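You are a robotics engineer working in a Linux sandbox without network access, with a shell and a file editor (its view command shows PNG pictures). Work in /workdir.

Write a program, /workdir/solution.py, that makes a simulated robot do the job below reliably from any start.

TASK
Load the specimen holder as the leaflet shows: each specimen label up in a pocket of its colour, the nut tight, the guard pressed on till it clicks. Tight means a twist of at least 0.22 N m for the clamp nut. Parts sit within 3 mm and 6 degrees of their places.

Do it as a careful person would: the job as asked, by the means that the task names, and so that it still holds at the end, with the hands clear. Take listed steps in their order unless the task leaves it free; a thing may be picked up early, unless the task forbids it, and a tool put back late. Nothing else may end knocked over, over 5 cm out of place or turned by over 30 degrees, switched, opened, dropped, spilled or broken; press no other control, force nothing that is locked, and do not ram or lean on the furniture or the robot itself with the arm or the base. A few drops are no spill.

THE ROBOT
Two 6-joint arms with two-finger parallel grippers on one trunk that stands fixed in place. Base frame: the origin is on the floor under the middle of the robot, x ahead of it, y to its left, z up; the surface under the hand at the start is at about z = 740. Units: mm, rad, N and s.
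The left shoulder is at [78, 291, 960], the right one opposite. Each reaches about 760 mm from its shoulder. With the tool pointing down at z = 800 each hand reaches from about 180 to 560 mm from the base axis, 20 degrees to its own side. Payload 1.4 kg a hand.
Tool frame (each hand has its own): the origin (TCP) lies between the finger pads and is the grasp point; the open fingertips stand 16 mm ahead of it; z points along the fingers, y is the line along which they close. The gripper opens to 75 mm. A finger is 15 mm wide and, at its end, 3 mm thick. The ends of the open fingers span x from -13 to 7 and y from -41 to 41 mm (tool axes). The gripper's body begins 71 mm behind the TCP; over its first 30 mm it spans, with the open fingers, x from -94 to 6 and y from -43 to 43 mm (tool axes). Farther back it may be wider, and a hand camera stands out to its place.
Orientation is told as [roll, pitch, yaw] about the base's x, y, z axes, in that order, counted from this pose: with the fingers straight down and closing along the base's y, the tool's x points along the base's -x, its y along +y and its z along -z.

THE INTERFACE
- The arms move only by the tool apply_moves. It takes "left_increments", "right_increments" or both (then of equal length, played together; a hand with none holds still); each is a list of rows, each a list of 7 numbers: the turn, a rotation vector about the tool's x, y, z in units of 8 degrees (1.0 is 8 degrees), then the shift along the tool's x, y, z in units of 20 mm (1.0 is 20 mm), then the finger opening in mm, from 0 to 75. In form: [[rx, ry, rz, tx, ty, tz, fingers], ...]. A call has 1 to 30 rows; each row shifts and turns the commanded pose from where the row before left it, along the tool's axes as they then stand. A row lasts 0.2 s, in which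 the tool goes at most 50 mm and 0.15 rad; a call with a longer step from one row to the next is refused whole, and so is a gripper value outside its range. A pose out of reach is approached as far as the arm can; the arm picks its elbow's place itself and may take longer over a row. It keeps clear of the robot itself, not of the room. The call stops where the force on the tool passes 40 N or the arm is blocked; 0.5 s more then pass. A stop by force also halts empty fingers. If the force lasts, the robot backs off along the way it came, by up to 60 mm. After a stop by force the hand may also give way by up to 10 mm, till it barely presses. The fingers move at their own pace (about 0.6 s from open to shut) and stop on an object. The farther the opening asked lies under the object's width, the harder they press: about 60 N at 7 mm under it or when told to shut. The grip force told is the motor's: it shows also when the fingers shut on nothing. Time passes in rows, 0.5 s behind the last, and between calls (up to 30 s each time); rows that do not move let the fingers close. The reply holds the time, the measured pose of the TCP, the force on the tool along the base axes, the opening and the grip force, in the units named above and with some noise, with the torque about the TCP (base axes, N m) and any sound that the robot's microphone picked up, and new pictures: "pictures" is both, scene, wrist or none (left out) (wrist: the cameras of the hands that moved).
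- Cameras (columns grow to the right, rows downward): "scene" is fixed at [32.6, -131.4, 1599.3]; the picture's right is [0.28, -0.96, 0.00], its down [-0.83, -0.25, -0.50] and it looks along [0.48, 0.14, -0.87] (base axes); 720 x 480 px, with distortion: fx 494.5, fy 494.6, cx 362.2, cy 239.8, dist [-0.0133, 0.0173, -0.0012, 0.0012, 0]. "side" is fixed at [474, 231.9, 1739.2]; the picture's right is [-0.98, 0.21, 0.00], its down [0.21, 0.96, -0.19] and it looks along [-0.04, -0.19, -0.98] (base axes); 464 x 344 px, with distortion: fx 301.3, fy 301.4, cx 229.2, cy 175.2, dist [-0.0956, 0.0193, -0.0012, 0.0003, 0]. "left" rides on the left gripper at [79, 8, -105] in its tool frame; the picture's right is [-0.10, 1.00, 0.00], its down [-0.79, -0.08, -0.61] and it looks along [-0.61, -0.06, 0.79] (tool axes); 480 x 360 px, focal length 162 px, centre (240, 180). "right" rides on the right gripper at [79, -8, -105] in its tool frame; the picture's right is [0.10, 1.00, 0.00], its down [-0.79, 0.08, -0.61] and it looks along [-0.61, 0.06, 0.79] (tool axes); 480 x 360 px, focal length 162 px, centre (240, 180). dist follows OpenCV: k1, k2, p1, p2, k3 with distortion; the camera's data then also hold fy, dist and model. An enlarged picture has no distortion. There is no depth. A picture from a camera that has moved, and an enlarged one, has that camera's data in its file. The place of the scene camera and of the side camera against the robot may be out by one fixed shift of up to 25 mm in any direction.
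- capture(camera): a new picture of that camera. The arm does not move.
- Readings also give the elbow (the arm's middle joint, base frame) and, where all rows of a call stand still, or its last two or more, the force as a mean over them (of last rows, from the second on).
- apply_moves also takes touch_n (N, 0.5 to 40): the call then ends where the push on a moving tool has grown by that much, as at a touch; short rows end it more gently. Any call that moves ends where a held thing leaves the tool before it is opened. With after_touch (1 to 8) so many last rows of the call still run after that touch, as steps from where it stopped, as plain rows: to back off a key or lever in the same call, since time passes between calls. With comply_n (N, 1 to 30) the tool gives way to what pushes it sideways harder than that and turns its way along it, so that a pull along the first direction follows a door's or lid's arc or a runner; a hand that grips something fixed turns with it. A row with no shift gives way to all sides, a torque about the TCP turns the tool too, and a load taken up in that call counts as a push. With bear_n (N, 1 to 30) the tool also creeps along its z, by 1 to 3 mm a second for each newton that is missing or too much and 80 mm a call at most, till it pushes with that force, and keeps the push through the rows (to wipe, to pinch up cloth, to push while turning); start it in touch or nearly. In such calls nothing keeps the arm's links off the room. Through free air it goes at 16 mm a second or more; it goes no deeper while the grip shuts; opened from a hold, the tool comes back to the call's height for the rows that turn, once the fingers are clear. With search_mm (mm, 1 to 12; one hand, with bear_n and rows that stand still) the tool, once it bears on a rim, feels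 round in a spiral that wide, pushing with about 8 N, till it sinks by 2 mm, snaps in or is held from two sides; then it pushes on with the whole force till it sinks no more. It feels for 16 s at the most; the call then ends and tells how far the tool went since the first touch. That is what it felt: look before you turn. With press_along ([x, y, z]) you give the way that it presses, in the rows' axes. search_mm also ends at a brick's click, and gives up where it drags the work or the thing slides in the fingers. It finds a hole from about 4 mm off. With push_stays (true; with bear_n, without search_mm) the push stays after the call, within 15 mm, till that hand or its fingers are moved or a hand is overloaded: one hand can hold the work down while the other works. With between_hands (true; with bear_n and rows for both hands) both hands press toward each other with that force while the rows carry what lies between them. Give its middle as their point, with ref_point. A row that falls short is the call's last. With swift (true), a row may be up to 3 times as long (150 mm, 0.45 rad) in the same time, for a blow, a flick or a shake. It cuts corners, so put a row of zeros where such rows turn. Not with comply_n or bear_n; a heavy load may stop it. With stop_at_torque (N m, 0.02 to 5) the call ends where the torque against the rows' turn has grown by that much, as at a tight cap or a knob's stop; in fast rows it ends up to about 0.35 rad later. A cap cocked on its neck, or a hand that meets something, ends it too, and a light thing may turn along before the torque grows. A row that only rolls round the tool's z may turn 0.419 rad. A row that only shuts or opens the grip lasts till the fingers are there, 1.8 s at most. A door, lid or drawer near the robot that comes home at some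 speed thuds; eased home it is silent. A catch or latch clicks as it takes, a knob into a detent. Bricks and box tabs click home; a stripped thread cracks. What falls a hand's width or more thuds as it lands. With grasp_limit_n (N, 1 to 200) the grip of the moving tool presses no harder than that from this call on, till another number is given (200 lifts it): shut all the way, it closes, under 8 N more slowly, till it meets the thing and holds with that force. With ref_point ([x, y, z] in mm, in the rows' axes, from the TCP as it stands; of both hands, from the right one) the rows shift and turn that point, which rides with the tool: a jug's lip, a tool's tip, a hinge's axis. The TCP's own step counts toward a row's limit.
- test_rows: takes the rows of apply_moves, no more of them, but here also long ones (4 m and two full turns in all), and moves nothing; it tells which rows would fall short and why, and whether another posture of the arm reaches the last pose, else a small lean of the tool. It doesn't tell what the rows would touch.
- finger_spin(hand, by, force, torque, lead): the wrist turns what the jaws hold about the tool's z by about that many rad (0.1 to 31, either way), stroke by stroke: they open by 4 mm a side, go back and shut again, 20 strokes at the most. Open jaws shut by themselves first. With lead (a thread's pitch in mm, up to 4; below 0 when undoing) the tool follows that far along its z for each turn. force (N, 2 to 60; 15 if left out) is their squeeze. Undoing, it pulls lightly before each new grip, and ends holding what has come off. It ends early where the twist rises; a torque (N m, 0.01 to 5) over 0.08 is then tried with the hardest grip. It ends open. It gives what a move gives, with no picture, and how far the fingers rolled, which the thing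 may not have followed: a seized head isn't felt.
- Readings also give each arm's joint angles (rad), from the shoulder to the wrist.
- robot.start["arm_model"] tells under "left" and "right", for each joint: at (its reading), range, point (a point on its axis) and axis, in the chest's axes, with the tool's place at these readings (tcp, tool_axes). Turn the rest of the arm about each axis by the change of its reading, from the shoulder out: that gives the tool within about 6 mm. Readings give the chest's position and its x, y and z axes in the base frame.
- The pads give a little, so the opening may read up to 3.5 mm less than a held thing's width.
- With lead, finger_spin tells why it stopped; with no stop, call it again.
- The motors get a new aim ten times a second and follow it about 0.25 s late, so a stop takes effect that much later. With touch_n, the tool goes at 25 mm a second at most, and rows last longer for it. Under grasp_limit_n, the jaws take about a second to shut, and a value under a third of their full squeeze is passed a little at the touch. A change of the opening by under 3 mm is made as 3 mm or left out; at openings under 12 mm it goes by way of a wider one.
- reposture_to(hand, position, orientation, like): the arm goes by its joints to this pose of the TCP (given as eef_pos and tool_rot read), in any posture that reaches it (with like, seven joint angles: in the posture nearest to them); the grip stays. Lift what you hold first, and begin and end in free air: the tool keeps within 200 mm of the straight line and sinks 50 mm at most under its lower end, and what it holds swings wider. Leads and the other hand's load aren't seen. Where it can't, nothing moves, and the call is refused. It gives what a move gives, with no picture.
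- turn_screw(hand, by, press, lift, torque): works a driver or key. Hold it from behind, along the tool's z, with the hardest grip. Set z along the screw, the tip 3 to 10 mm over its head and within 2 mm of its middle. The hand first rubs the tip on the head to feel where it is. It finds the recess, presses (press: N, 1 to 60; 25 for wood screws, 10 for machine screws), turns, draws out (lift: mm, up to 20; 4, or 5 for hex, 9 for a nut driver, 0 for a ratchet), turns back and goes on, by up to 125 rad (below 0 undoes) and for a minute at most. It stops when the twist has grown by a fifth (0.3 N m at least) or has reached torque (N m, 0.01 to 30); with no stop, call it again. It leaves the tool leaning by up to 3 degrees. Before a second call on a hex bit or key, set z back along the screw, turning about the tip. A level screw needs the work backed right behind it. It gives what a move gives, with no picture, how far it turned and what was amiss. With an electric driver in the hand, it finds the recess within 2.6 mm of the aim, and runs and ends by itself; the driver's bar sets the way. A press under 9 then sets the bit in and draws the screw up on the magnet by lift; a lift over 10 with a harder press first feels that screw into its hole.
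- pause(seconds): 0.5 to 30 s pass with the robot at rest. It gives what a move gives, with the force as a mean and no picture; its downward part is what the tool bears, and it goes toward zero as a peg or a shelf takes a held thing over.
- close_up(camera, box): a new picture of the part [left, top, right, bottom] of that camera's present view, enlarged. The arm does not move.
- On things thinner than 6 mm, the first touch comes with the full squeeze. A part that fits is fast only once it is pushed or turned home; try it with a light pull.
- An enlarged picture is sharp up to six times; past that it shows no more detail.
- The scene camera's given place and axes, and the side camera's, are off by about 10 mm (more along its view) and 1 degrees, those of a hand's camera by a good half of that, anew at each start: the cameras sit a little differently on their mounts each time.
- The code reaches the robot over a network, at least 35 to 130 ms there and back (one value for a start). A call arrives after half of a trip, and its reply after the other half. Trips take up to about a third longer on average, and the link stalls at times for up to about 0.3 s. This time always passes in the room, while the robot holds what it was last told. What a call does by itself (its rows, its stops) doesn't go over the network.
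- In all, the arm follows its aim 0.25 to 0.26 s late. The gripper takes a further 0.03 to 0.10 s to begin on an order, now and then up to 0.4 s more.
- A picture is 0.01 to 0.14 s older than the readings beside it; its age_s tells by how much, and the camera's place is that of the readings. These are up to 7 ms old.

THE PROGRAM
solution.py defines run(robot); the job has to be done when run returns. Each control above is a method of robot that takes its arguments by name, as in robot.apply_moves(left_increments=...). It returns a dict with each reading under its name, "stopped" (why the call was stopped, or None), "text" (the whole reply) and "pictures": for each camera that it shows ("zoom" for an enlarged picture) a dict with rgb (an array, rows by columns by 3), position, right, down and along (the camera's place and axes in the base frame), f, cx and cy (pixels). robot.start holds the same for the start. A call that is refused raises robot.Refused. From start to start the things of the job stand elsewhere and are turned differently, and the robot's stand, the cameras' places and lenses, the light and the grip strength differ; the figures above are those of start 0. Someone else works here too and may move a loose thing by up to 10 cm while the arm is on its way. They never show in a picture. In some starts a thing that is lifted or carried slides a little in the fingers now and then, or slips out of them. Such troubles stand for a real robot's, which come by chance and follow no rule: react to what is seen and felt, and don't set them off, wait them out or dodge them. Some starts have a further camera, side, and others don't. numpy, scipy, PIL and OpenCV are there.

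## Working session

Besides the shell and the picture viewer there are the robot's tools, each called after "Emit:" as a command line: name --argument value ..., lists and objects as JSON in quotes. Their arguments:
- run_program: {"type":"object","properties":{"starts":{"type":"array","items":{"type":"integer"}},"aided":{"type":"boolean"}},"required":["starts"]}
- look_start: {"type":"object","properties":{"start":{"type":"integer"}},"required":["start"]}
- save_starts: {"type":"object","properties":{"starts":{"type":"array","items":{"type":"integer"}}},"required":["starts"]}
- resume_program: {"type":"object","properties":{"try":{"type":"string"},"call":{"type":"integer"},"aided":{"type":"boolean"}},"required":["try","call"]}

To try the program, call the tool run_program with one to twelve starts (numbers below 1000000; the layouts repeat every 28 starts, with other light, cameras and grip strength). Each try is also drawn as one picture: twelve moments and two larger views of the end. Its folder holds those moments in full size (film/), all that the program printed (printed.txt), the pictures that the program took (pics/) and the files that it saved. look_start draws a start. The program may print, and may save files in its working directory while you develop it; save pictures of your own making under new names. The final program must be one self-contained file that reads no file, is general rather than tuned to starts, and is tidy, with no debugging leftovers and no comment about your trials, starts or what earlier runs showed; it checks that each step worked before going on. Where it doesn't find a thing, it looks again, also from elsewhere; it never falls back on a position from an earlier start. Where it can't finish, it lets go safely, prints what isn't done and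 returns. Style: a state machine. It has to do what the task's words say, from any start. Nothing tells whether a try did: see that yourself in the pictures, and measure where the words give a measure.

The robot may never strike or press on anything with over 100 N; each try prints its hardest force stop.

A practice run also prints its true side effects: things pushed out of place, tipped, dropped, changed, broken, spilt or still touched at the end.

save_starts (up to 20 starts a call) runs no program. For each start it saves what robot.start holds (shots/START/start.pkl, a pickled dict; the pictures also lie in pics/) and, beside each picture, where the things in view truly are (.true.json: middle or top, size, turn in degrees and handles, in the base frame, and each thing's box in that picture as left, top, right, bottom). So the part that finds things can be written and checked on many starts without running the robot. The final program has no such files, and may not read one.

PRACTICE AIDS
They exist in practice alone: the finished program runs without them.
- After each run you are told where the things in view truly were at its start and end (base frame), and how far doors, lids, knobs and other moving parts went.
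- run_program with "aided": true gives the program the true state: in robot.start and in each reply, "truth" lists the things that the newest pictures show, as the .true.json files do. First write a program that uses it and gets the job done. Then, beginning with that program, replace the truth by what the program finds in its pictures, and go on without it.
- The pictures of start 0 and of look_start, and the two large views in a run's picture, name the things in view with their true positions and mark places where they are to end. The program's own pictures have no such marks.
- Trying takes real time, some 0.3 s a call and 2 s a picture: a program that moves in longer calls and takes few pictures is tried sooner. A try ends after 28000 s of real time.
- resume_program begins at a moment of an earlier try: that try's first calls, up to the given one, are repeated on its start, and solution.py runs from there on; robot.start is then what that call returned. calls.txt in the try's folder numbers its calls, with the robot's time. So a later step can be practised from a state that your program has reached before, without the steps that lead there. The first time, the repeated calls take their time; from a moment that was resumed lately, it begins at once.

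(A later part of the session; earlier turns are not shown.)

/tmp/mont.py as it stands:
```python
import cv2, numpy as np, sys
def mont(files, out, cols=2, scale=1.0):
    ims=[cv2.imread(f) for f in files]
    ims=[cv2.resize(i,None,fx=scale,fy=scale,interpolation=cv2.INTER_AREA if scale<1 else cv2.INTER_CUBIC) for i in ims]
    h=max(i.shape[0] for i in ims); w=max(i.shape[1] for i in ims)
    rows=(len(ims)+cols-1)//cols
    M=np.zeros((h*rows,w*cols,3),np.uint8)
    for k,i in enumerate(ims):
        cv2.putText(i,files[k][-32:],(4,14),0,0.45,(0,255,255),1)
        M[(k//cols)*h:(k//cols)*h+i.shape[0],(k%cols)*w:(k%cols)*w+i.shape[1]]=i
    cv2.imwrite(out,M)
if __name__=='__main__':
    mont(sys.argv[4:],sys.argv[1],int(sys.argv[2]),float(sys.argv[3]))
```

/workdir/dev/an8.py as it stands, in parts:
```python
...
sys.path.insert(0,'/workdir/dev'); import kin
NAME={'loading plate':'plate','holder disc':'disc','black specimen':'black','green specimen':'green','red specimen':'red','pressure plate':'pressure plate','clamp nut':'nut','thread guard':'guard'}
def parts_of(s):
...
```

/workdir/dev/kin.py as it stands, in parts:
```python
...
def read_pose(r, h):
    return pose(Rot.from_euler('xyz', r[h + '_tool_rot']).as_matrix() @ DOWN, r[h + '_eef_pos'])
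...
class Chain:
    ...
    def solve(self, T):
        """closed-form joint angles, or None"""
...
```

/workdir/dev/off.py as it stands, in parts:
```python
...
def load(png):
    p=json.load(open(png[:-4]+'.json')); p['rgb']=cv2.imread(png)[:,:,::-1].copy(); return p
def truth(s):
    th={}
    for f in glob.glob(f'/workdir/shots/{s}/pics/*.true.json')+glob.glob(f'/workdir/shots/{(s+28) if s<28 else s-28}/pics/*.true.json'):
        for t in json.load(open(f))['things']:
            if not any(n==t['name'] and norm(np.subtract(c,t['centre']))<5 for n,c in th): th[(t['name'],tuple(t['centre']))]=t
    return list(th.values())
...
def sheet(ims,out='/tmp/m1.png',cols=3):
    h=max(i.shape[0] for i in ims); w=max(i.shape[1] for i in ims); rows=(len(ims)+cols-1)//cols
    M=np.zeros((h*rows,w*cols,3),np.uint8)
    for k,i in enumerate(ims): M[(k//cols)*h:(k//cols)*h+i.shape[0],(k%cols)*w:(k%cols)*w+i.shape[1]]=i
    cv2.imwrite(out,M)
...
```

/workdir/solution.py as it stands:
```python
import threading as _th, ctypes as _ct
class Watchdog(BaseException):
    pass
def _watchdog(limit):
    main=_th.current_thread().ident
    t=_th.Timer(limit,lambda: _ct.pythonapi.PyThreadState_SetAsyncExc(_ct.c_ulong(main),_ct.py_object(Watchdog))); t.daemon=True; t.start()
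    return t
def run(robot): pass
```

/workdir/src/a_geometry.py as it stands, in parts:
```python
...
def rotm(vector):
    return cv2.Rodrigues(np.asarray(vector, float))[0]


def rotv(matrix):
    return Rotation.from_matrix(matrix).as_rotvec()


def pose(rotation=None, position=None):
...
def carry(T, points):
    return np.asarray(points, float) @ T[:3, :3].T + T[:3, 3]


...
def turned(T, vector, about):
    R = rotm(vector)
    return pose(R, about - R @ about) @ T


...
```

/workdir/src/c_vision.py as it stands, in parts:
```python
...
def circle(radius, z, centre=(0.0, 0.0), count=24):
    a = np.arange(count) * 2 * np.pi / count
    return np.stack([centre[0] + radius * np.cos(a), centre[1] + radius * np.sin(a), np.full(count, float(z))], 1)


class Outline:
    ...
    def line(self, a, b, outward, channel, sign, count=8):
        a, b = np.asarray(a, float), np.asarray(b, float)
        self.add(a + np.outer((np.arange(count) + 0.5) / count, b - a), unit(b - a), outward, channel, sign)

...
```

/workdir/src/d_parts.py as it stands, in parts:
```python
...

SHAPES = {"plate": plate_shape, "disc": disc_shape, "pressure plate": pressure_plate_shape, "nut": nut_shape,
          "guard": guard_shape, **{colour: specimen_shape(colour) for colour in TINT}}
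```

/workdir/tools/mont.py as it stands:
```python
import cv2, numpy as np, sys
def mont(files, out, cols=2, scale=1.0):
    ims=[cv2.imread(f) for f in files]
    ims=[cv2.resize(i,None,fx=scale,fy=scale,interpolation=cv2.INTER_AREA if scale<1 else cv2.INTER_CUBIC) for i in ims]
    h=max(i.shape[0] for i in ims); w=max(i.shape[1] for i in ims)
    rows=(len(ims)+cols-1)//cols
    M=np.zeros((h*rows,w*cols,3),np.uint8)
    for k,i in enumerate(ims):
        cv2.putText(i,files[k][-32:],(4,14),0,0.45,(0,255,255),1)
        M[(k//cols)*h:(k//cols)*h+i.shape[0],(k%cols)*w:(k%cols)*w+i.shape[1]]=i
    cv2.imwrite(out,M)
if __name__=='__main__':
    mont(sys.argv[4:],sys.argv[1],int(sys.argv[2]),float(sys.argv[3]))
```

View /tmp/m1.png

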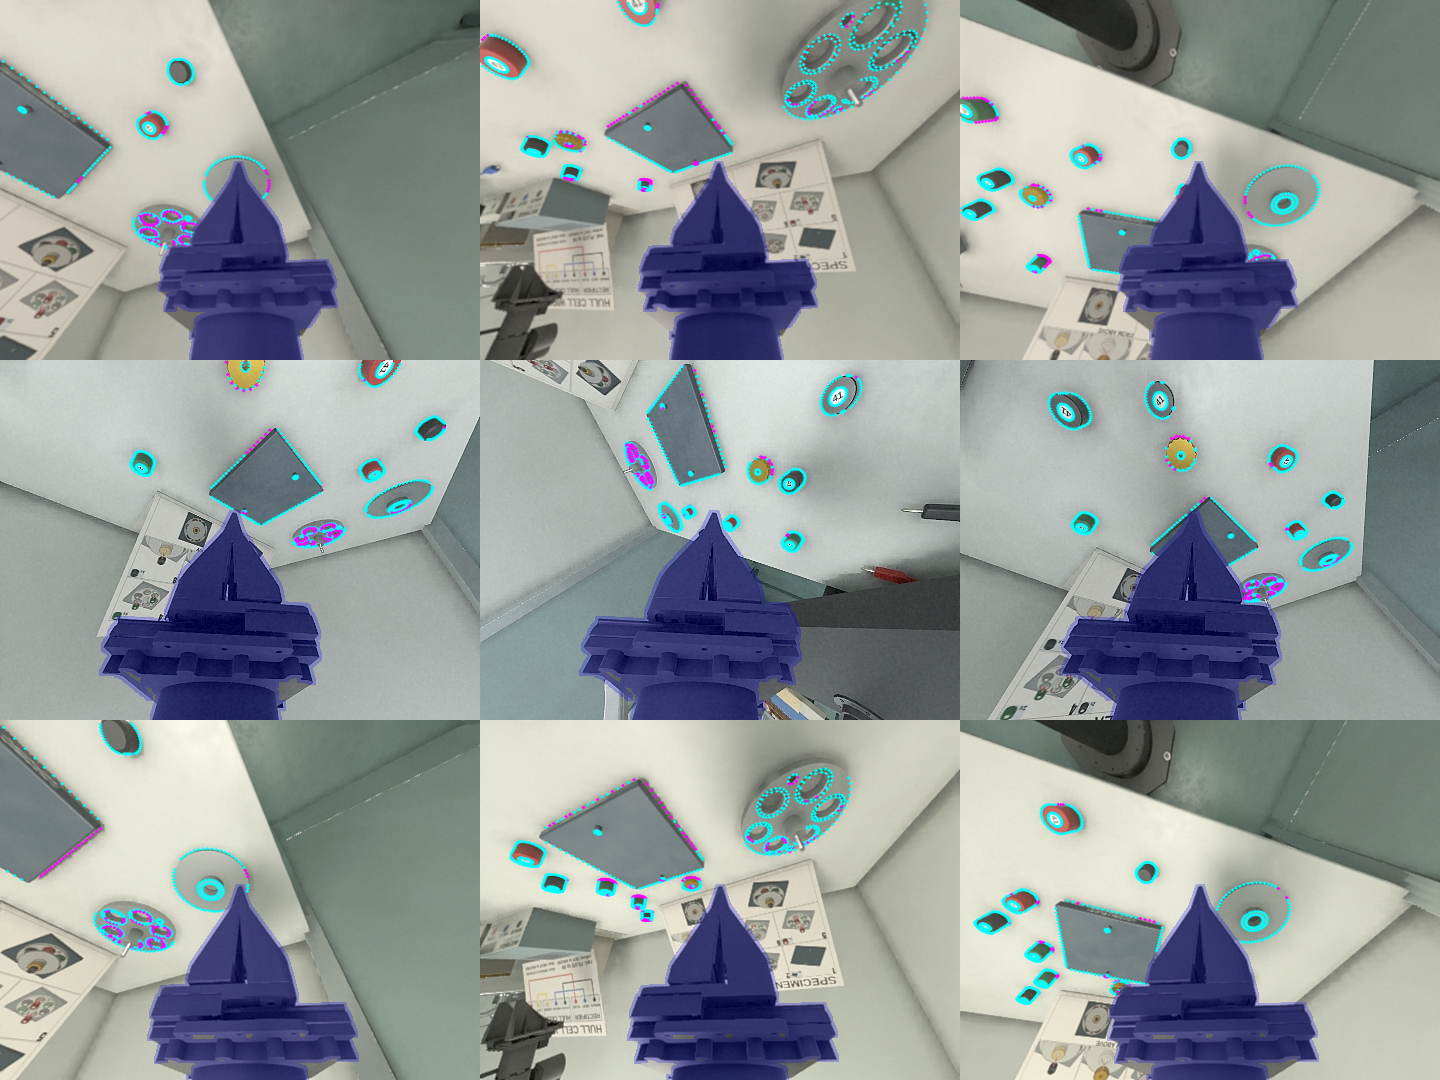

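```bash
cd /workdir; cat > dev/an8b.py <<'EOF'
exec(open('/workdir/dev/off.py').read())
sys.path.insert(0,'/workdir/dev'); import kin
out=pickle.load(open('/workdir/dev/an8.pkl','rb'))
def grav(ch,q):
    T,J,pt=ch.fk(q,True); ax=J[3:].T
    W=T[:3,3]+T[:3,:3]@[-30,0,-110]
    ms=[(1,(pt[1]+pt[2])/2,1.3),(2,(pt[2]+pt[3])/2,0.9),(3,pt[4],0.45),(4,pt[5],0.4),(5,W,0.8)]
    tau=np.zeros(6)
    for j in range(6):
        for i,c,m in ms:
            if i>=j: tau[j]+=np.cross(c-pt[j],[0,0,-9.81*m])@ax[j]/1000
    return tau
for (s,h),(res,M) in out.items():
    S=pickle.load(open(f'/workdir/shots/{s}/start.pkl','rb')); ch=kin.Chain(S,h)
    for i,r in enumerate(res): r['dir']=np.sign(r['q']-res[i-1]['q']) if i else np.zeros(6); r['tau']=grav(ch,r['q'])
    res=[r for r in res if r['support']>0.65]
    print('=====',s,h,'mount',M[:3,3],'tau mean',np.mean([r['tau'] for r in res],0),'sd',np.std([r['tau'] for r in res],0))
    def model(x,r,use):
        q=r['q']+x[:6]+use[0]*x[12:18]*r['tau']+use[1]*x[18:24]*r['dir']+use[3]*x[30:36]*np.tanh(r['tau']/0.1)+use[4]*x[36:42]*(r['q']-ch.q0)
        B=turned(np.eye(4),use[2]*x[24:27],ch.pt[0]); B[:3,3]+=use[2]*100*x[27:30]
        return B@ch.fk(q)@M@pose(rotm(x[6:9]),100*x[9:12])
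    def resid(x,use,raw=False):
        o=[]
        for r in res:
            C=model(x,r,use); D=r['true']@inv(C); X=carry(C,[0,0,130])
            o.append(np.r_[np.degrees(rotv(D[:3,:3])),carry(D,X)-X])
        o=np.array(o)
        return o if raw else np.r_[(o/[.2,.2,.2,1,1,1]).ravel(),x/0.05]
    for name,use in (('off+mount',[0,0,0,0,0]),('+sag',[1,0,0,0,0]),('+sag+dir',[1,1,0,0,0]),('+sag+base',[1,0,1,0,0]),('+sag+gsign',[1,0,0,1,0]),('+sag+scale',[1,0,0,0,1]),('all',[1,1,1,1,1])):
        x=least_squares(resid,np.zeros(42),args=(use,),loss='soft_l1',max_nfev=8).x; e=resid(x,use,True)
        print(name.ljust(11),'rms',np.sqrt((e**2).mean(0)),'off',np.degrees(x[:6]).round(1),'mnt',np.degrees(x[6:9]).round(1),(100*x[9:12]).round(1))
    print('   sag deg/Nm',np.degrees(x[12:18]),'dir',np.degrees(x[18:24]),'\n   base',np.degrees(x[24:27]),100*x[27:30],'gsign',np.degrees(x[30:36]),'scale%',100*x[36:42])
EOF
time timeout 550 python dev/an8b.py
```

```text
===== 0 left mount [  79.74    8.04 -104.85] tau mean [ 0.    9.65  5.63  0.62  0.01 -0.01] sd [0.   1.91 0.34 0.37 0.09 0.02]
off+mount   rms [0.47 0.82 0.31 4.35 4.55 2.37] off [-1.   0.4 -0.4  2.3  0.  -0.4] mnt [ 1.  -0.3 -0.3] [ 0.7  0.9 -1.2]
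+sag        rms [0.78 1.53 0.42 6.76 4.42 5.14] off [-0.6 -0.   0.   0.3  0.1  0.1] mnt [ 0.2  0.2 -0.2] [ 0.2  0.1 -0.2]
+sag+dir    rms [0.79 1.52 0.36 6.79 4.03 5.24] off [-0.6 -0.   0.   0.3  0.1  0.1] mnt [ 0.2  0.2 -0.2] [ 0.2  0.1 -0.1]
+sag+base   rms [0.81 1.75 0.44 5.7  4.42 3.45] off [-0.4 -0.   0.   0.3  0.1  0. ] mnt [ 0.3  0.1 -0.1] [ 0.1  0.1 -0.2]
+sag+gsign  rms [0.66 1.29 0.34 5.76 4.55 4.82] off [-0.6 -0.  -0.   0.4  0.2  0. ] mnt [ 0.4  0.1 -0.1] [ 0.2  0.2 -0.2]
+sag+scale  rms [0.78 1.48 0.41 6.83 4.39 5.16] off [-0.6 -0.   0.   0.3  0.1  0.1] mnt [ 0.2  0.2 -0.2] [ 0.2  0.1 -0.2]
all         rms [0.69 1.33 0.28 5.12 3.56 4.7 ] off [-0.4 -0.   0.   0.4  0.1 -0. ] mnt [ 0.3  0.  -0.1] [ 0.1  0.1 -0.2]
   sag deg/Nm [-0.    0.01  0.2   0.27 -0.02 -0.  ] dir [-0.22 -0.03 -0.06 -0.03 -0.07 -0.03] 
   base [-0.01 -0.07  0.42] [0.22 0.11 0.23] gsign [-0.   -0.01  0.01  0.35 -0.12 -0.01] scale% [-0.16 -0.01 -0.05 -0.36 -0.01  0.03]
===== 0 right mount [  79.29   -6.85 -104.3 ] tau mean [0.   9.55 5.65 0.74 0.02 0.  ] sd [0.   1.9  0.36 0.39 0.11 0.03]
off+mount   rms [0.38 0.81 0.5  7.43 3.66 3.67] off [ 0.1 -0.9  0.3 -2.3 -2.7  0.1] mnt [-1.3  0.6 -0.2] [ 0.8 -0.2  0.1]
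+sag        rms [ 2.53  0.87  0.96 10.23  4.99  6.17] off [ 0.4 -0.  -0.  -0.2 -0.3 -0.1] mnt [-0.2  0.3 -0. ] [ 0.1 -0.   0. ]
+sag+dir    rms [ 2.53  0.86  0.98 10.05  5.04  6.27] off [ 0.4 -0.  -0.  -0.2 -0.3 -0.1] mnt [-0.2  0.3 -0. ] [ 0.1 -0.   0. ]
+sag+base   rms [2.43 0.88 0.83 9.59 4.38 6.44] off [ 0.4 -0.  -0.  -0.2 -0.3 -0.1] mnt [-0.2  0.2 -0. ] [0.1 0.  0. ]
+sag+gsign  rms [ 2.52  0.88  0.97 10.31  4.96  5.95] off [ 0.4 -0.  -0.  -0.2 -0.3 -0.1] mnt [-0.2  0.3 -0. ] [ 0.1 -0.   0. ]
+sag+scale  rms [ 2.54  0.87  0.95 10.31  5.02  5.98] off [ 0.4 -0.  -0.  -0.2 -0.3 -0.1] mnt [-0.2  0.3 -0. ] [ 0.1 -0.   0. ]
all         rms [2.43 0.87 0.84 9.57 4.36 6.14] off [ 0.3 -0.  -0.  -0.1 -0.3 -0.1] mnt [-0.2  0.2 -0. ] [0.1 0.  0. ]
   sag deg/Nm [-0.   -0.06 -0.21 -0.07 -0.    0.  ] dir [ 0.07  0.02  0.02 -0.05  0.02  0.01] 
   base [0.14 0.03 0.35] [-0.07  0.06 -0.06] gsign [-0.   -0.03 -0.04 -0.09  0.03  0.01] scale% [-0.    0.04 -0.03  0.11  0.02  0.07]
===== 7 left mount [  79.64    7.41 -105.02] tau mean [ 0.    9.68  5.64  0.62  0.01 -0.01] sd [0.   1.88 0.33 0.37 0.09 0.02]
off+mount   rms [0.27 0.2  0.23 1.13 1.5  1.23] off [ 0.4  0.8  0.4 -1.1  1.8  0.2] mnt [-0.2 -0.5 -0.2] [-0.5 -1.1  1.1]
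+sag        rms [0.88 1.14 0.26 1.19 1.72 3.22] off [ 0.   0.  -0.  -0.1  0.1 -0. ] mnt [-0.   0.   0.1] [-0. -0.  0.]
+sag+dir    rms [0.89 1.15 0.23 1.17 1.36 3.01] off [ 0.   0.  -0.  -0.1  0.1 -0. ] mnt [-0.   0.   0.1] [-0. -0.  0.]
+sag+base   rms [0.79 1.11 0.26 1.19 1.72 3.1 ] off [ 0.   0.  -0.  -0.1  0.1 -0. ] mnt [-0.   0.   0.1] [-0. -0.  0.]
+sag+gsign  rms [0.89 1.12 0.26 1.18 1.72 3.15] off [ 0.   0.  -0.  -0.1  0.1 -0. ] mnt [-0.   0.   0.1] [-0. -0.  0.]
+sag+scale  rms [0.88 1.13 0.25 1.18 1.7  3.16] off [ 0.   0.  -0.  -0.1  0.1 -0. ] mnt [-0.   0.   0.1] [-0. -0.  0.]
all         rms [0.48 1.38 0.2  1.27 1.37 4.11] off [ 0.   0.  -0.  -0.1  0.2 -0.1] mnt [-0.   0.   0.1] [-0.  -0.   0.1]
   sag deg/Nm [-0.    0.18 -0.12 -0.07  0.   -0.  ] dir [-0.1  -0.08  0.05  0.    0.01 -0.02] 
   base [ 0.24 -0.06 -0.01] [ 0.02 -0.01 -0.07] gsign [ 0.    0.04 -0.02 -0.1   0.01 -0.  ] scale% [-0.02 -0.03  0.07  0.08  0.    0.06]
===== 7 right mount [  80.25   -7.5  -104.23] tau mean [0.   9.39 5.65 0.75 0.02 0.  ] sd [0.   1.85 0.35 0.39 0.1  0.03]
off+mount   rms [0.28 0.34 0.26 1.62 2.51 1.92] off [-0.2  0.9 -0.6  1.4  1.7  1.2] mnt [ 0.2 -0.3  1. ] [ 0.2  0.2 -0.2]
+sag        rms [0.72 0.67 0.92 1.5  3.82 2.09] off [-0.8  0.1 -0.   0.3  0.5  0.4] mnt [ 0.3 -0.4  0.3] [-0.1  0.1 -0. ]
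+sag+dir    rms [0.74 0.68 1.01 1.23 2.83 1.96] off [-0.7  0.1 -0.   0.3  0.4  0.4] mnt [ 0.3 -0.4  0.3] [-0.1  0.1 -0. ]
+sag+base   rms [1.02 0.97 2.3  2.23 3.67 3.13] off [-0.1  0.   0.   0.   0.1  0. ] mnt [ 0.  -0.1  0. ] [-0.  0. -0.]
+sag+gsign  rms [0.69 0.62 0.93 1.48 3.78 2.06] off [-0.8  0.1 -0.   0.2  0.4  0.4] mnt [ 0.3 -0.4  0.3] [-0.1  0.1 -0. ]
+sag+scale  rms [0.73 0.6  0.92 1.59 3.65 1.81] off [-0.7  0.1 -0.   0.2  0.4  0.4] mnt [ 0.3 -0.4  0.3] [-0.1  0.1 -0. ]
all         rms [1.02 0.94 2.3  2.23 3.59 2.91] off [-0.1  0.   0.   0.   0.1  0. ] mnt [ 0.  -0.1  0. ] [-0.  0. -0.]
   sag deg/Nm [-0.    0.06  0.06  0.03  0.   -0.  ] dir [-0.02 -0.03  0.   -0.01 -0.01  0.  ] 
   base [-0.03  0.   -0.13] [ 0.03 -0.02  0.01] gsign [ 0.    0.01  0.01  0.03  0.   -0.  ] scale% [-0.06 -0.01  0.02 -0.05 -0.01 -0.02]
real	0m41.013s
user	0m49.950s
sys	0m0.084s
```

```bash
cd /workdir; python - <<'EOF'
s=open('dev/an8b.py').read()
s=s.replace("x=least_squares(resid,np.zeros(42),args=(use,),loss='soft_l1',max_nfev=8).x;","x=gn(lambda x:resid(x,use),42);")
s=s.replace("for (s,h),(res,M)","""def gn(f,n):
    x=np.zeros(n)
    for it in range(6):
        r=f(x)
        if it<2: J=np.stack([(f(x+1e-5*e)-r)/1e-5 for e in np.eye(n)],1)
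        w=1/(1+(r/2)**2) if it>1 else np.ones(len(r)); w[-n:]=1
        x=x-np.linalg.solve(J.T@(J*w[:,None]),J.T@(w*r))
    return x
for (s,h),(res,M)""")
s=s.replace("np.sqrt((e**2).mean(0))","1.48*np.median(np.abs(e),0)")
s+="    if h=='right' and s==0: print(e[::2].T.round(1))\n"
open('dev/an8b.py','w').write(s)
EOF
time timeout 550 python dev/an8b.py
```

```text
===== 0 left mount [  79.74    8.04 -104.85] tau mean [ 0.    9.65  5.63  0.62  0.01 -0.01] sd [0.   1.91 0.34 0.37 0.09 0.02]
off+mount   rms [0.35 0.49 0.27 3.39 4.82 2.45] off [-0.9  2.  -3.6  4.8 -0.1 -0.1] mnt [ 0.4 -0.2 -0.2] [ 0.2 -3.6 -2.2]
+sag        rms [0.43 0.37 0.27 1.88 4.95 1.38] off [-1.   4.  -4.3  4.3 -0.1 -0.2] mnt [ 0.3 -0.2 -0.3] [ 0.3 -2.  -3.7]
+sag+dir    rms [0.31 0.3  0.17 2.35 3.73 1.1 ] off [-1.3  3.6 -3.6  4.3 -0.1 -0.1] mnt [ 0.1 -0.4  0. ] [-0.3 -1.8 -3.6]
+sag+base   rms [0.19 0.19 0.28 0.62 1.39 1.18] off [ 0.1  0.7  1.6  2.9 -0.3  0.5] mnt [-0.   0.2 -0.5] [-0.1  0.  -5.4]
+sag+gsign  rms [0.43 0.37 0.24 1.91 4.94 1.33] off [-1.   2.  -2.2  4.3 -0.  -0.2] mnt [ 0.2 -0.2 -0.3] [ 0.3 -2.  -3.7]
+sag+scale  rms [0.39 0.36 0.34 1.36 2.45 1.62] off [-1.2  0.3 -1.2  4.5 -0.  -0. ] mnt [-0.1 -0.4 -0.1] [-0.2 -0.5 -2.2]
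all         rms [0.17 0.12 0.09 0.54 0.66 0.79] off [ 0.1  0.3  0.4  3.1 -0.3  0.5] mnt [-0.1  0.3 -0.5] [-0.   0.3 -4.9]
   sag deg/Nm [ 0.    0.06 -0.07  0.68  0.3   0.02] dir [-0.18 -0.07  0.03 -0.04 -0.16 -0.07] 
   base [-0.17 -1.36 -0.09] [16.42  4.54 -2.5 ] gsign [ 0.    0.33  0.35  0.19 -0.15  0.16] scale% [ 0.07 -0.02  0.39  0.95 -0.83  0.09]
===== 0 right mount [  79.29   -6.85 -104.3 ] tau mean [0.   9.55 5.65 0.74 0.02 0.  ] sd [0.   1.9  0.36 0.39 0.11 0.03]
off+mount   rms [0.25 0.19 0.3  2.2  2.26 3.8 ] off [-0.6 -2.9  4.6 -5.4 -3.4  0.8] mnt [-0.1  0.9 -1.6] [3.2 9.4 4.5]
+sag        rms [0.16 0.33 0.28 1.91 2.05 0.97] off [-0.6 -5.6  5.5 -5.3 -3.5  0.7] mnt [ 0.   0.8 -1.5] [3.  7.9 7. ]
+sag+dir    rms [0.13 0.31 0.15 2.47 1.88 0.86] off [-0.6 -5.6  6.  -5.3 -3.5  0.7] mnt [-0.1  0.8 -1.5] [2.9 8.2 6.8]
+sag+base   rms [0.13 0.15 0.28 0.74 1.42 0.57] off [-0.4 -0.2  0.1 -3.5 -3.6  0.6] mnt [ 0.   0.9 -1.5] [3.  6.5 7.3]
+sag+gsign  rms [0.21 0.36 0.25 1.85 1.99 0.88] off [-0.6 -2.9  3.2 -5.5 -3.5  0.7] mnt [ 0.   0.8 -1.6] [3.  7.9 7. ]
+sag+scale  rms [0.22 0.32 0.32 1.42 1.35 1.49] off [-0.5 -2.5  5.3 -5.7 -3.5  0.6] mnt [-0.   0.9 -1.6] [3.  6.9 6.6]
all         rms [0.08 0.09 0.08 0.3  0.3  0.41] off [-0.4  0.2 -0.5 -3.4 -3.7  0.6] mnt [-0.1  0.8 -1.6] [2.9 7.1 7.5]
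   sag deg/Nm [ 0.   -0.03  0.06 -0.26 -0.92  0.05] dir [-0.14 -0.02 -0.02 -0.08 -0.14 -0.08] 
   base [-0.01 -0.4  -0.41] [-16.67  -5.88  -1.03] gsign [ 0.    0.2  -0.45  0.23  0.16  0.11] scale% [-0.08  0.71 -0.39 -1.03 -0.71  0.01]
[[ 0.1  0.  -0.2  0.2  0.   0.   0.   0.  -0.1  0.2  0.  -0.1 -0.1 -0.   0.1 -0.1  0.1  0.1]
 [ 0.1  0.   0.1 -0.1  0.1  0.1 -0.   0.1 -0.  -0.2  0.3  0.  -0.  -0.1 -0.1 -0.2  0.  -0. ]
 [ 0.1  0.   0.1  0.   0.1  0.  -0.  -0.1 -0.1 -0.1  0.2 -0.  -0.1 -0.1  0.1 -0.   0.1 -0. ]
 [ 0.1  0.7  0.2  0.1 -0.2  0.2 -0.3  0.3  0.5  0.1 -0.2  0.1  0.2 -0.5  0.1 -0.6 -0.1  0.1]
 [-0.1  0.4  0.1  0.2  0.   0.2  0.   0.1  0.2 -0.6  1.4  0.2 -0.1 -0.  -0.   0.4 -0.1 -0.3]
 [-0.3  0.1  0.1 -0.4  0.3  0.1 -0.1 -0.3  0.3 -2.6  0.5  0.4 -0.2 -0.2 -0.3  0.5  0.3 -0.2]]
===== 7 left mount [  79.64    7.41 -105.02] tau mean [ 0.    9.68  5.64  0.62  0.01 -0.01] sd [0.   1.88 0.33 0.37 0.09 0.02]
off+mount   rms [0.31 0.18 0.23 0.72 1.87 1.13] off [ 0.5  0.4  0.4 -0.8  1.8  0.1] mnt [-0.2 -0.4 -0.3] [-0.2 -2.6  3.6]
+sag        rms [0.29 0.16 0.22 0.76 1.88 1.05] off [ 0.5  0.4  0.6 -0.8  1.8  0.1] mnt [-0.2 -0.4 -0.3] [-0.2 -3.2  4.1]
+sag+dir    rms [0.19 0.18 0.14 0.81 0.67 0.98] off [ 0.5  0.3  0.3 -0.7  1.9  0.1] mnt [-0.4 -0.5 -0.3] [-0.1 -2.6  4.4]
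+sag+base   rms [0.12 0.16 0.21 0.59 1.39 0.76] off [ 0.2  1.   0.8 -0.4  1.4  0. ] mnt [-0.4 -0.4 -0.3] [-0.  -3.5  4.5]
+sag+gsign  rms [0.31 0.18 0.23 0.72 1.7  1.07] off [ 0.5  0.2  0.3 -0.9  1.8  0.1] mnt [-0.2 -0.4 -0.3] [-0.2 -3.2  4.1]
+sag+scale  rms [0.3  0.16 0.22 0.79 1.55 1.18] off [ 0.5  0.   0.8 -0.8  1.9  0. ] mnt [-0.5 -0.4 -0.3] [-0.1 -2.5  4.6]
all         rms [0.07 0.12 0.07 0.46 0.47 0.44] off [ 0.2  0.  -0.1  0.1  1.4 -0. ] mnt [-0.5 -0.4 -0.3] [ 0.  -3.1  4.8]
   sag deg/Nm [ 0.    0.12 -0.03  0.    0.4   0.11] dir [-0.17 -0.07 -0.01 -0.02 -0.13 -0.06] 
   base [-0.02 -1.12 -0.16] [ 0.36 -0.86 -4.27] gsign [ 0.    0.   -0.1   0.17 -0.12 -0.08] scale% [ 0.13 -0.7   0.3  -0.36 -0.58 -0.06]
===== 7 right mount [  80.25   -7.5  -104.23] tau mean [0.   9.39 5.65 0.75 0.02 0.  ] sd [0.   1.85 0.35 0.39 0.1  0.03]
off+mount   rms [0.33 0.26 0.23 1.36 2.19 1.58] off [-0.   1.4 -1.5  1.9  1.8  1.3] mnt [ 0.1 -0.4  1. ] [ 0.5 -1.6 -1.4]
+sag        rms [0.27 0.15 0.22 1.29 2.02 0.94] off [-0.1  2.  -2.9  1.7  1.6  1.4] mnt [ 0.2 -0.4  0.9] [ 0.8 -3.1 -0.5]
+sag+dir    rms [0.21 0.15 0.2  0.85 1.24 0.57] off [-0.1  1.7 -2.8  1.6  1.5  1.3] mnt [ 0.1 -0.5  0.9] [ 0.5 -2.2 -0.5]
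+sag+base   rms [0.16 0.14 0.27 0.66 1.27 0.7 ] off [0.2 0.6 0.3 1.7 1.4 1.8] mnt [ 0.2 -0.6  1. ] [ 0.9 -3.  -0.4]
+sag+gsign  rms [0.24 0.19 0.23 1.3  2.02 0.8 ] off [-0.2  1.  -1.5  1.8  1.6  1.4] mnt [ 0.2 -0.4  0.8] [ 0.8 -3.1 -0.5]
+sag+scale  rms [0.24 0.15 0.25 0.86 1.82 0.78] off [-0.   0.4 -2.   2.   1.6  1.3] mnt [ 0.2 -0.4  0.9] [ 0.6 -2.7 -0.5]
all         rms [0.07 0.1  0.06 0.44 0.41 0.39] off [0.2 0.4 0.4 1.6 1.1 1.7] mnt [ 0.1 -0.7  1.1] [ 0.6 -2.5 -0.2]
   sag deg/Nm [ 0.    0.03 -0.11  0.98  0.14  0.05] dir [-0.18 -0.1  -0.01 -0.02 -0.13 -0.06] 
   base [ 0.02 -1.5   0.17] [ 8.35 -1.25 -2.48] gsign [ 0.    0.39  0.36  0.02  0.09 -0.14] scale% [ 0.38  0.09  0.04  0.96 -0.58 -0.06]
real	0m21.758s
user	0m21.885s
sys	0m0.048s
```

```bash
cd /workdir
python tools/mont.py /tmp/m1.png 3 1 runs/007_start0/pics/{022,023,026,027,005,015}_zoom.png
```

```text
(no output)
```

View /tmp/m1.png

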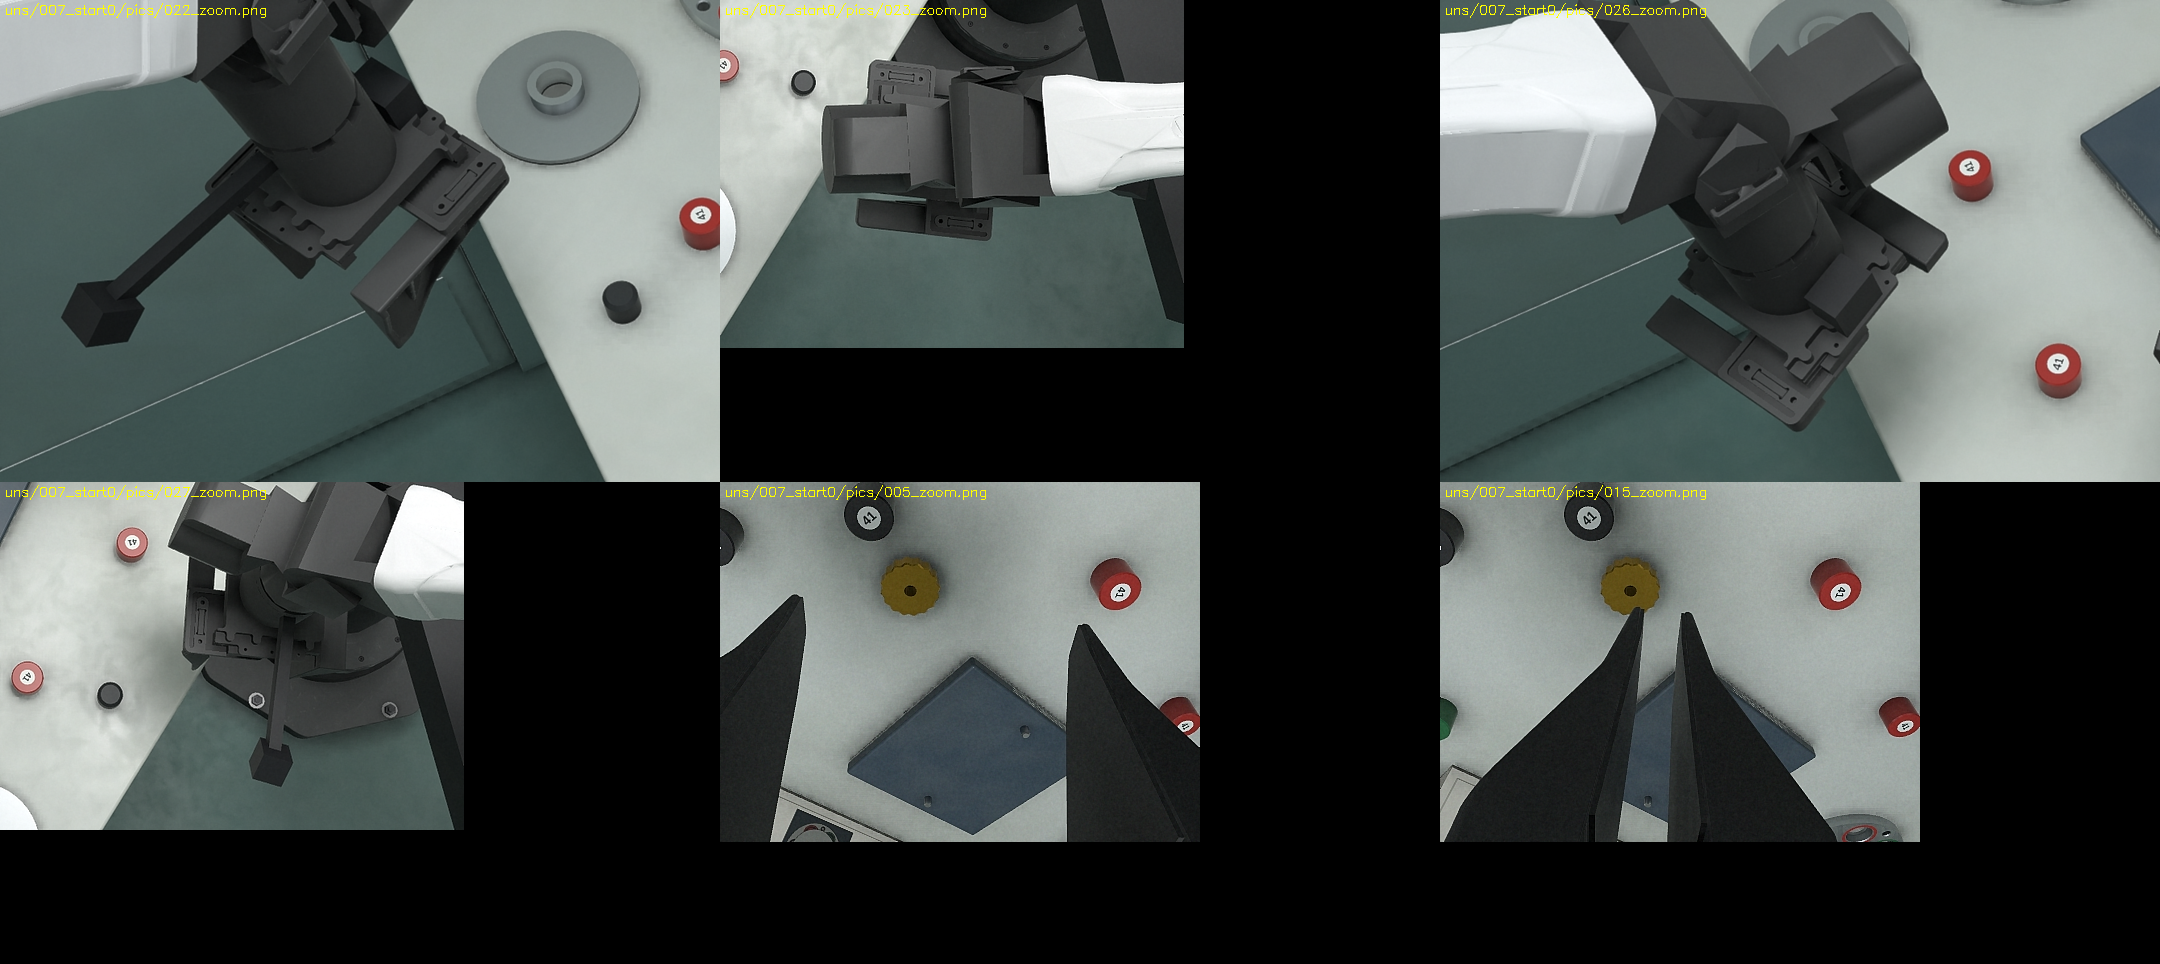

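```bash
cd /workdir; cat > /tmp/t2.py <<'EOF'
exec(open('/workdir/dev/off.py').read())
ims=[]
for s in range(20):
    im=np.full((300,300,3),255,np.uint8); k=0.24
    P=lambda x,y:(int(150-y*k),int(285-x*k))
    for y in(300,-300):
        for r in(490,675): cv2.circle(im,P(60,y),int(r*k),(210,210,210),1)
        cv2.circle(im,P(60,y),4,(0,0,0),-1)
    for t in truth(s):
        n=t['name']; c=t['centre']; a=rad(t['yaw']); R=rotm([0,0,a])[:2,:2]
        col={'red specimen':(0,0,255),'green specimen':(0,170,0),'black specimen':(0,0,0),'clamp nut':(0,180,230),'thread guard':(200,0,200)}.get(n)
        if col: cv2.circle(im,P(*c[:2]),int(t['size'][0]/2*k)+1,col,-1)
        elif n in('holder disc','pressure plate'):
            cv2.circle(im,P(*c[:2]),int(t['size'][0]/2*k),(120,120,120),2 if n[0]=='h' else 1)
        else:
            pts=[P(*(c[:2]+R@np.multiply(d,t['size'][:2])/2)) for d in((1,1),(1,-1),(-1,-1),(-1,1))]
            cv2.polylines(im,[np.array(pts)],True,(200,80,0) if 'loading' in n else (90,90,160),1)
            if t['size'][0]>100 and 'loading' not in n: cv2.putText(im,n[:4],P(*c[:2]),0,0.35,(90,90,160))
        if n in('holder disc','loading plate'):
            d=R@[0,65]; cv2.line(im,P(*(c[:2]+d)),P(*(c[:2]-d)),(200,80,0),1)
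    cv2.putText(im,str(s),(4,16),0,0.6,(0,0,0),2); cv2.rectangle(im,(0,0),(299,299),(0,0,0)); ims.append(im)
sheet(ims,cols=5)
for t in truth(0):
    if t['size'][2]>30: print(t['name'],t['centre'],t['size'],t['yaw'],t['tilt'])
EOF
timeout 100 python /tmp/t2.py
```

```text
holder disc [743.0, 151.0, 774.0] [150.0, 150.0, 68.0] -124.0 0
black plug [206.0, -238.0, 747.0] [14.0, 14.0, 58.0] 45.0 90
red plug [146.0, -151.0, 747.0] [14.0, 14.0, 58.0] 45.0 90
blue plug [221.0, -296.0, 747.0] [14.0, 14.0, 58.0] 45.0 90
rectifier [311.0, -431.0, 791.0] [180.0, 160.0, 103.0] -135.0 0
```

View /tmp/m1.png

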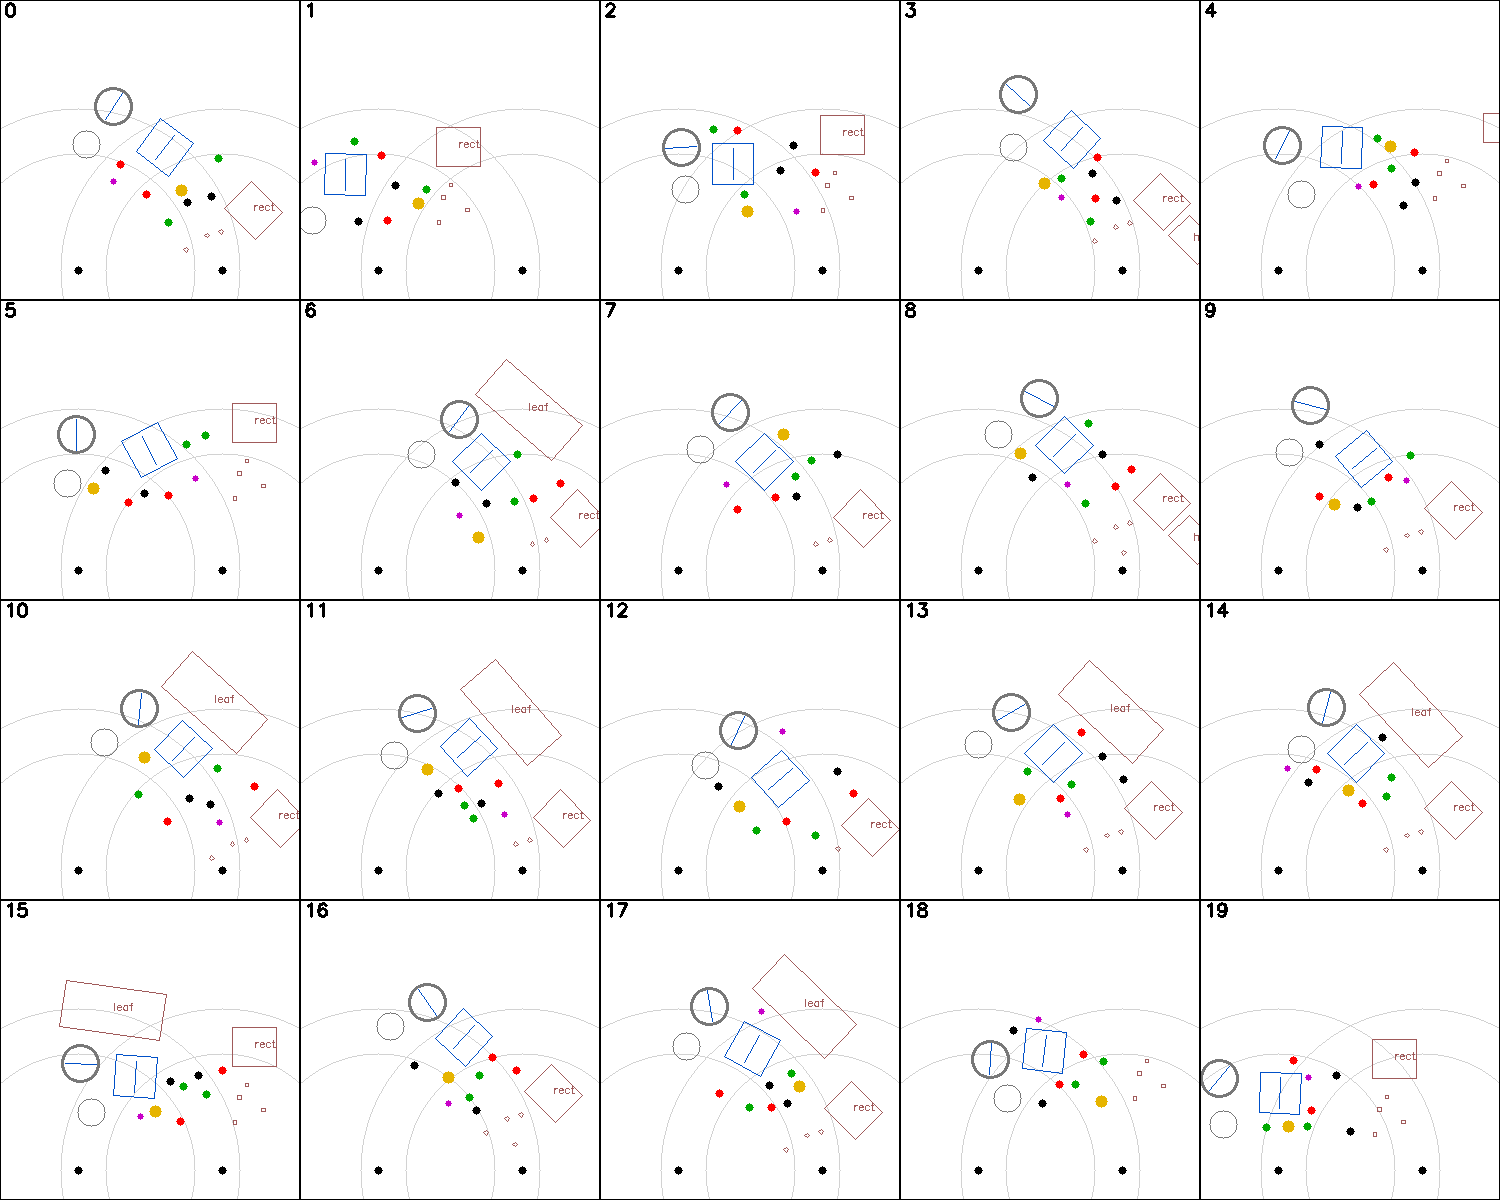

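```bash
cd /workdir; cat > /tmp/t3.py <<'EOF'
import sys,pickle,numpy as np
sys.path.insert(0,'/workdir/dev'); import kin
np.set_printoptions(precision=1,suppress=True,linewidth=200)
for run in ('005_start0','005_start3','007_start0'):
    L=pickle.load(open(f'/workdir/runs/{run}/log.pkl','rb')); 
    S=L['start'] if isinstance(L,dict) else None
    log=L['log'] if isinstance(L,dict) else L
    if S is None: S=pickle.load(open(f'/workdir/shots/{run[-1]}/start.pkl','rb'))
    for h in('left','right'):
        ch=kin.Chain(S,h); rows=[(e[1],ch.solve(kin.read_pose(e[2],h))) for e in log if e[0]==h]
        rows=[r for r in rows if r[1] is not None]
        if len(rows)<6: continue
        a=np.array([r[0] for r in rows]); q=np.array([r[1] for r in rows]); lead=(a-q)[1:]*1e3; d=np.diff(q,axis=0)*1e3
        print(run,h,len(rows))
        for j in range(6):
            s=''
            for nm,m in(('big+',d[:,j]>40),('big-',d[:,j]<-40),('sm+',(d[:,j]>1.5)&(d[:,j]<40)),('sm-',(d[:,j]<-1.5)&(d[:,j]>-40))):
                s+=f' {nm} n{m.sum():2d} '+(f'{np.median(lead[m,j]):6.1f}±{lead[m,j].std():4.1f}' if m.any() else ' '*11)
            print('  J',j+1,s)
EOF
timeout 100 python /tmp/t3.py
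```

```text
Traceback (most recent call last):
  File "/tmp/t3.py", line 10, in <module>
    ch=kin.Chain(S,h); rows=[(e[1],ch.solve(kin.read_pose(e[2],h))) for e in log if e[0]==h]
                                                                                    ~^^^
KeyError: 0
```

```bash
cd /workdir; python -c "
import pickle
L=pickle.load(open('runs/005_start0/log.pkl','rb')); l=L['log'] if isinstance(L,dict) else L
print(type(L),len(l),{k:(str(v)[:70]) for k,v in l[3].items()})"; grep -n "log.append" -B3 runs/005_start0/solution.py | head -20
```

```text
82-            rows[h+'_increments']=rows_between(ch[h].fk(qc[h]),P+[P[-1]]*still,75)
83-            qc[h]=qs[h].copy()
84-        r=robot.apply_moves(**rows)
85:        log.append(({h:qc[h].copy() for h in qc},{k:v for k,v in r.items() if k!='pictures'}))Traceback (most recent call last):
  File "<string>", line 4, in <module>
    print(type(L),len(l),{k:(str(v)[:70]) for k,v in l[3].items()})
                                                     ^^^^^^^^^^
AttributeError: 'list' object has no attribute 'items'
```

```bash
cd /workdir; python - <<'EOF'
s=open('/tmp/t3.py').read()
s=s.replace("    if S is None:","    if run.startswith('005'):\n        print(type(L),len(L),[type(x) for x in L][:3]); log=[x for x in L if isinstance(x,list)][0] if isinstance(L[0],(dict,list)) and not isinstance(L[-1][0],dict) else L\n        log=[(h,e[0][h],e[1]) for e in log for h in e[0]]\n    if S is None:")
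open('/tmp/t3.py','w').write(s)
EOF
grep -n "pickle.dump" runs/005_start0/solution.py; timeout 100 python /tmp/t3.py
```

```text
99:    pickle.dump((robot.start['arm_model'],robot.start['chest axes'],robot.start['chest position'],log),open('log.pkl','wb'))
<class 'tuple'> 4 [<class 'dict'>, <class 'list'>, <class 'list'>]Traceback (most recent call last):
  File "/tmp/t3.py", line 10, in <module>
    log=[(h,e[0][h],e[1]) for e in log for h in e[0]]
                                                ~^^^
TypeError: 'float' object is not iterable
```

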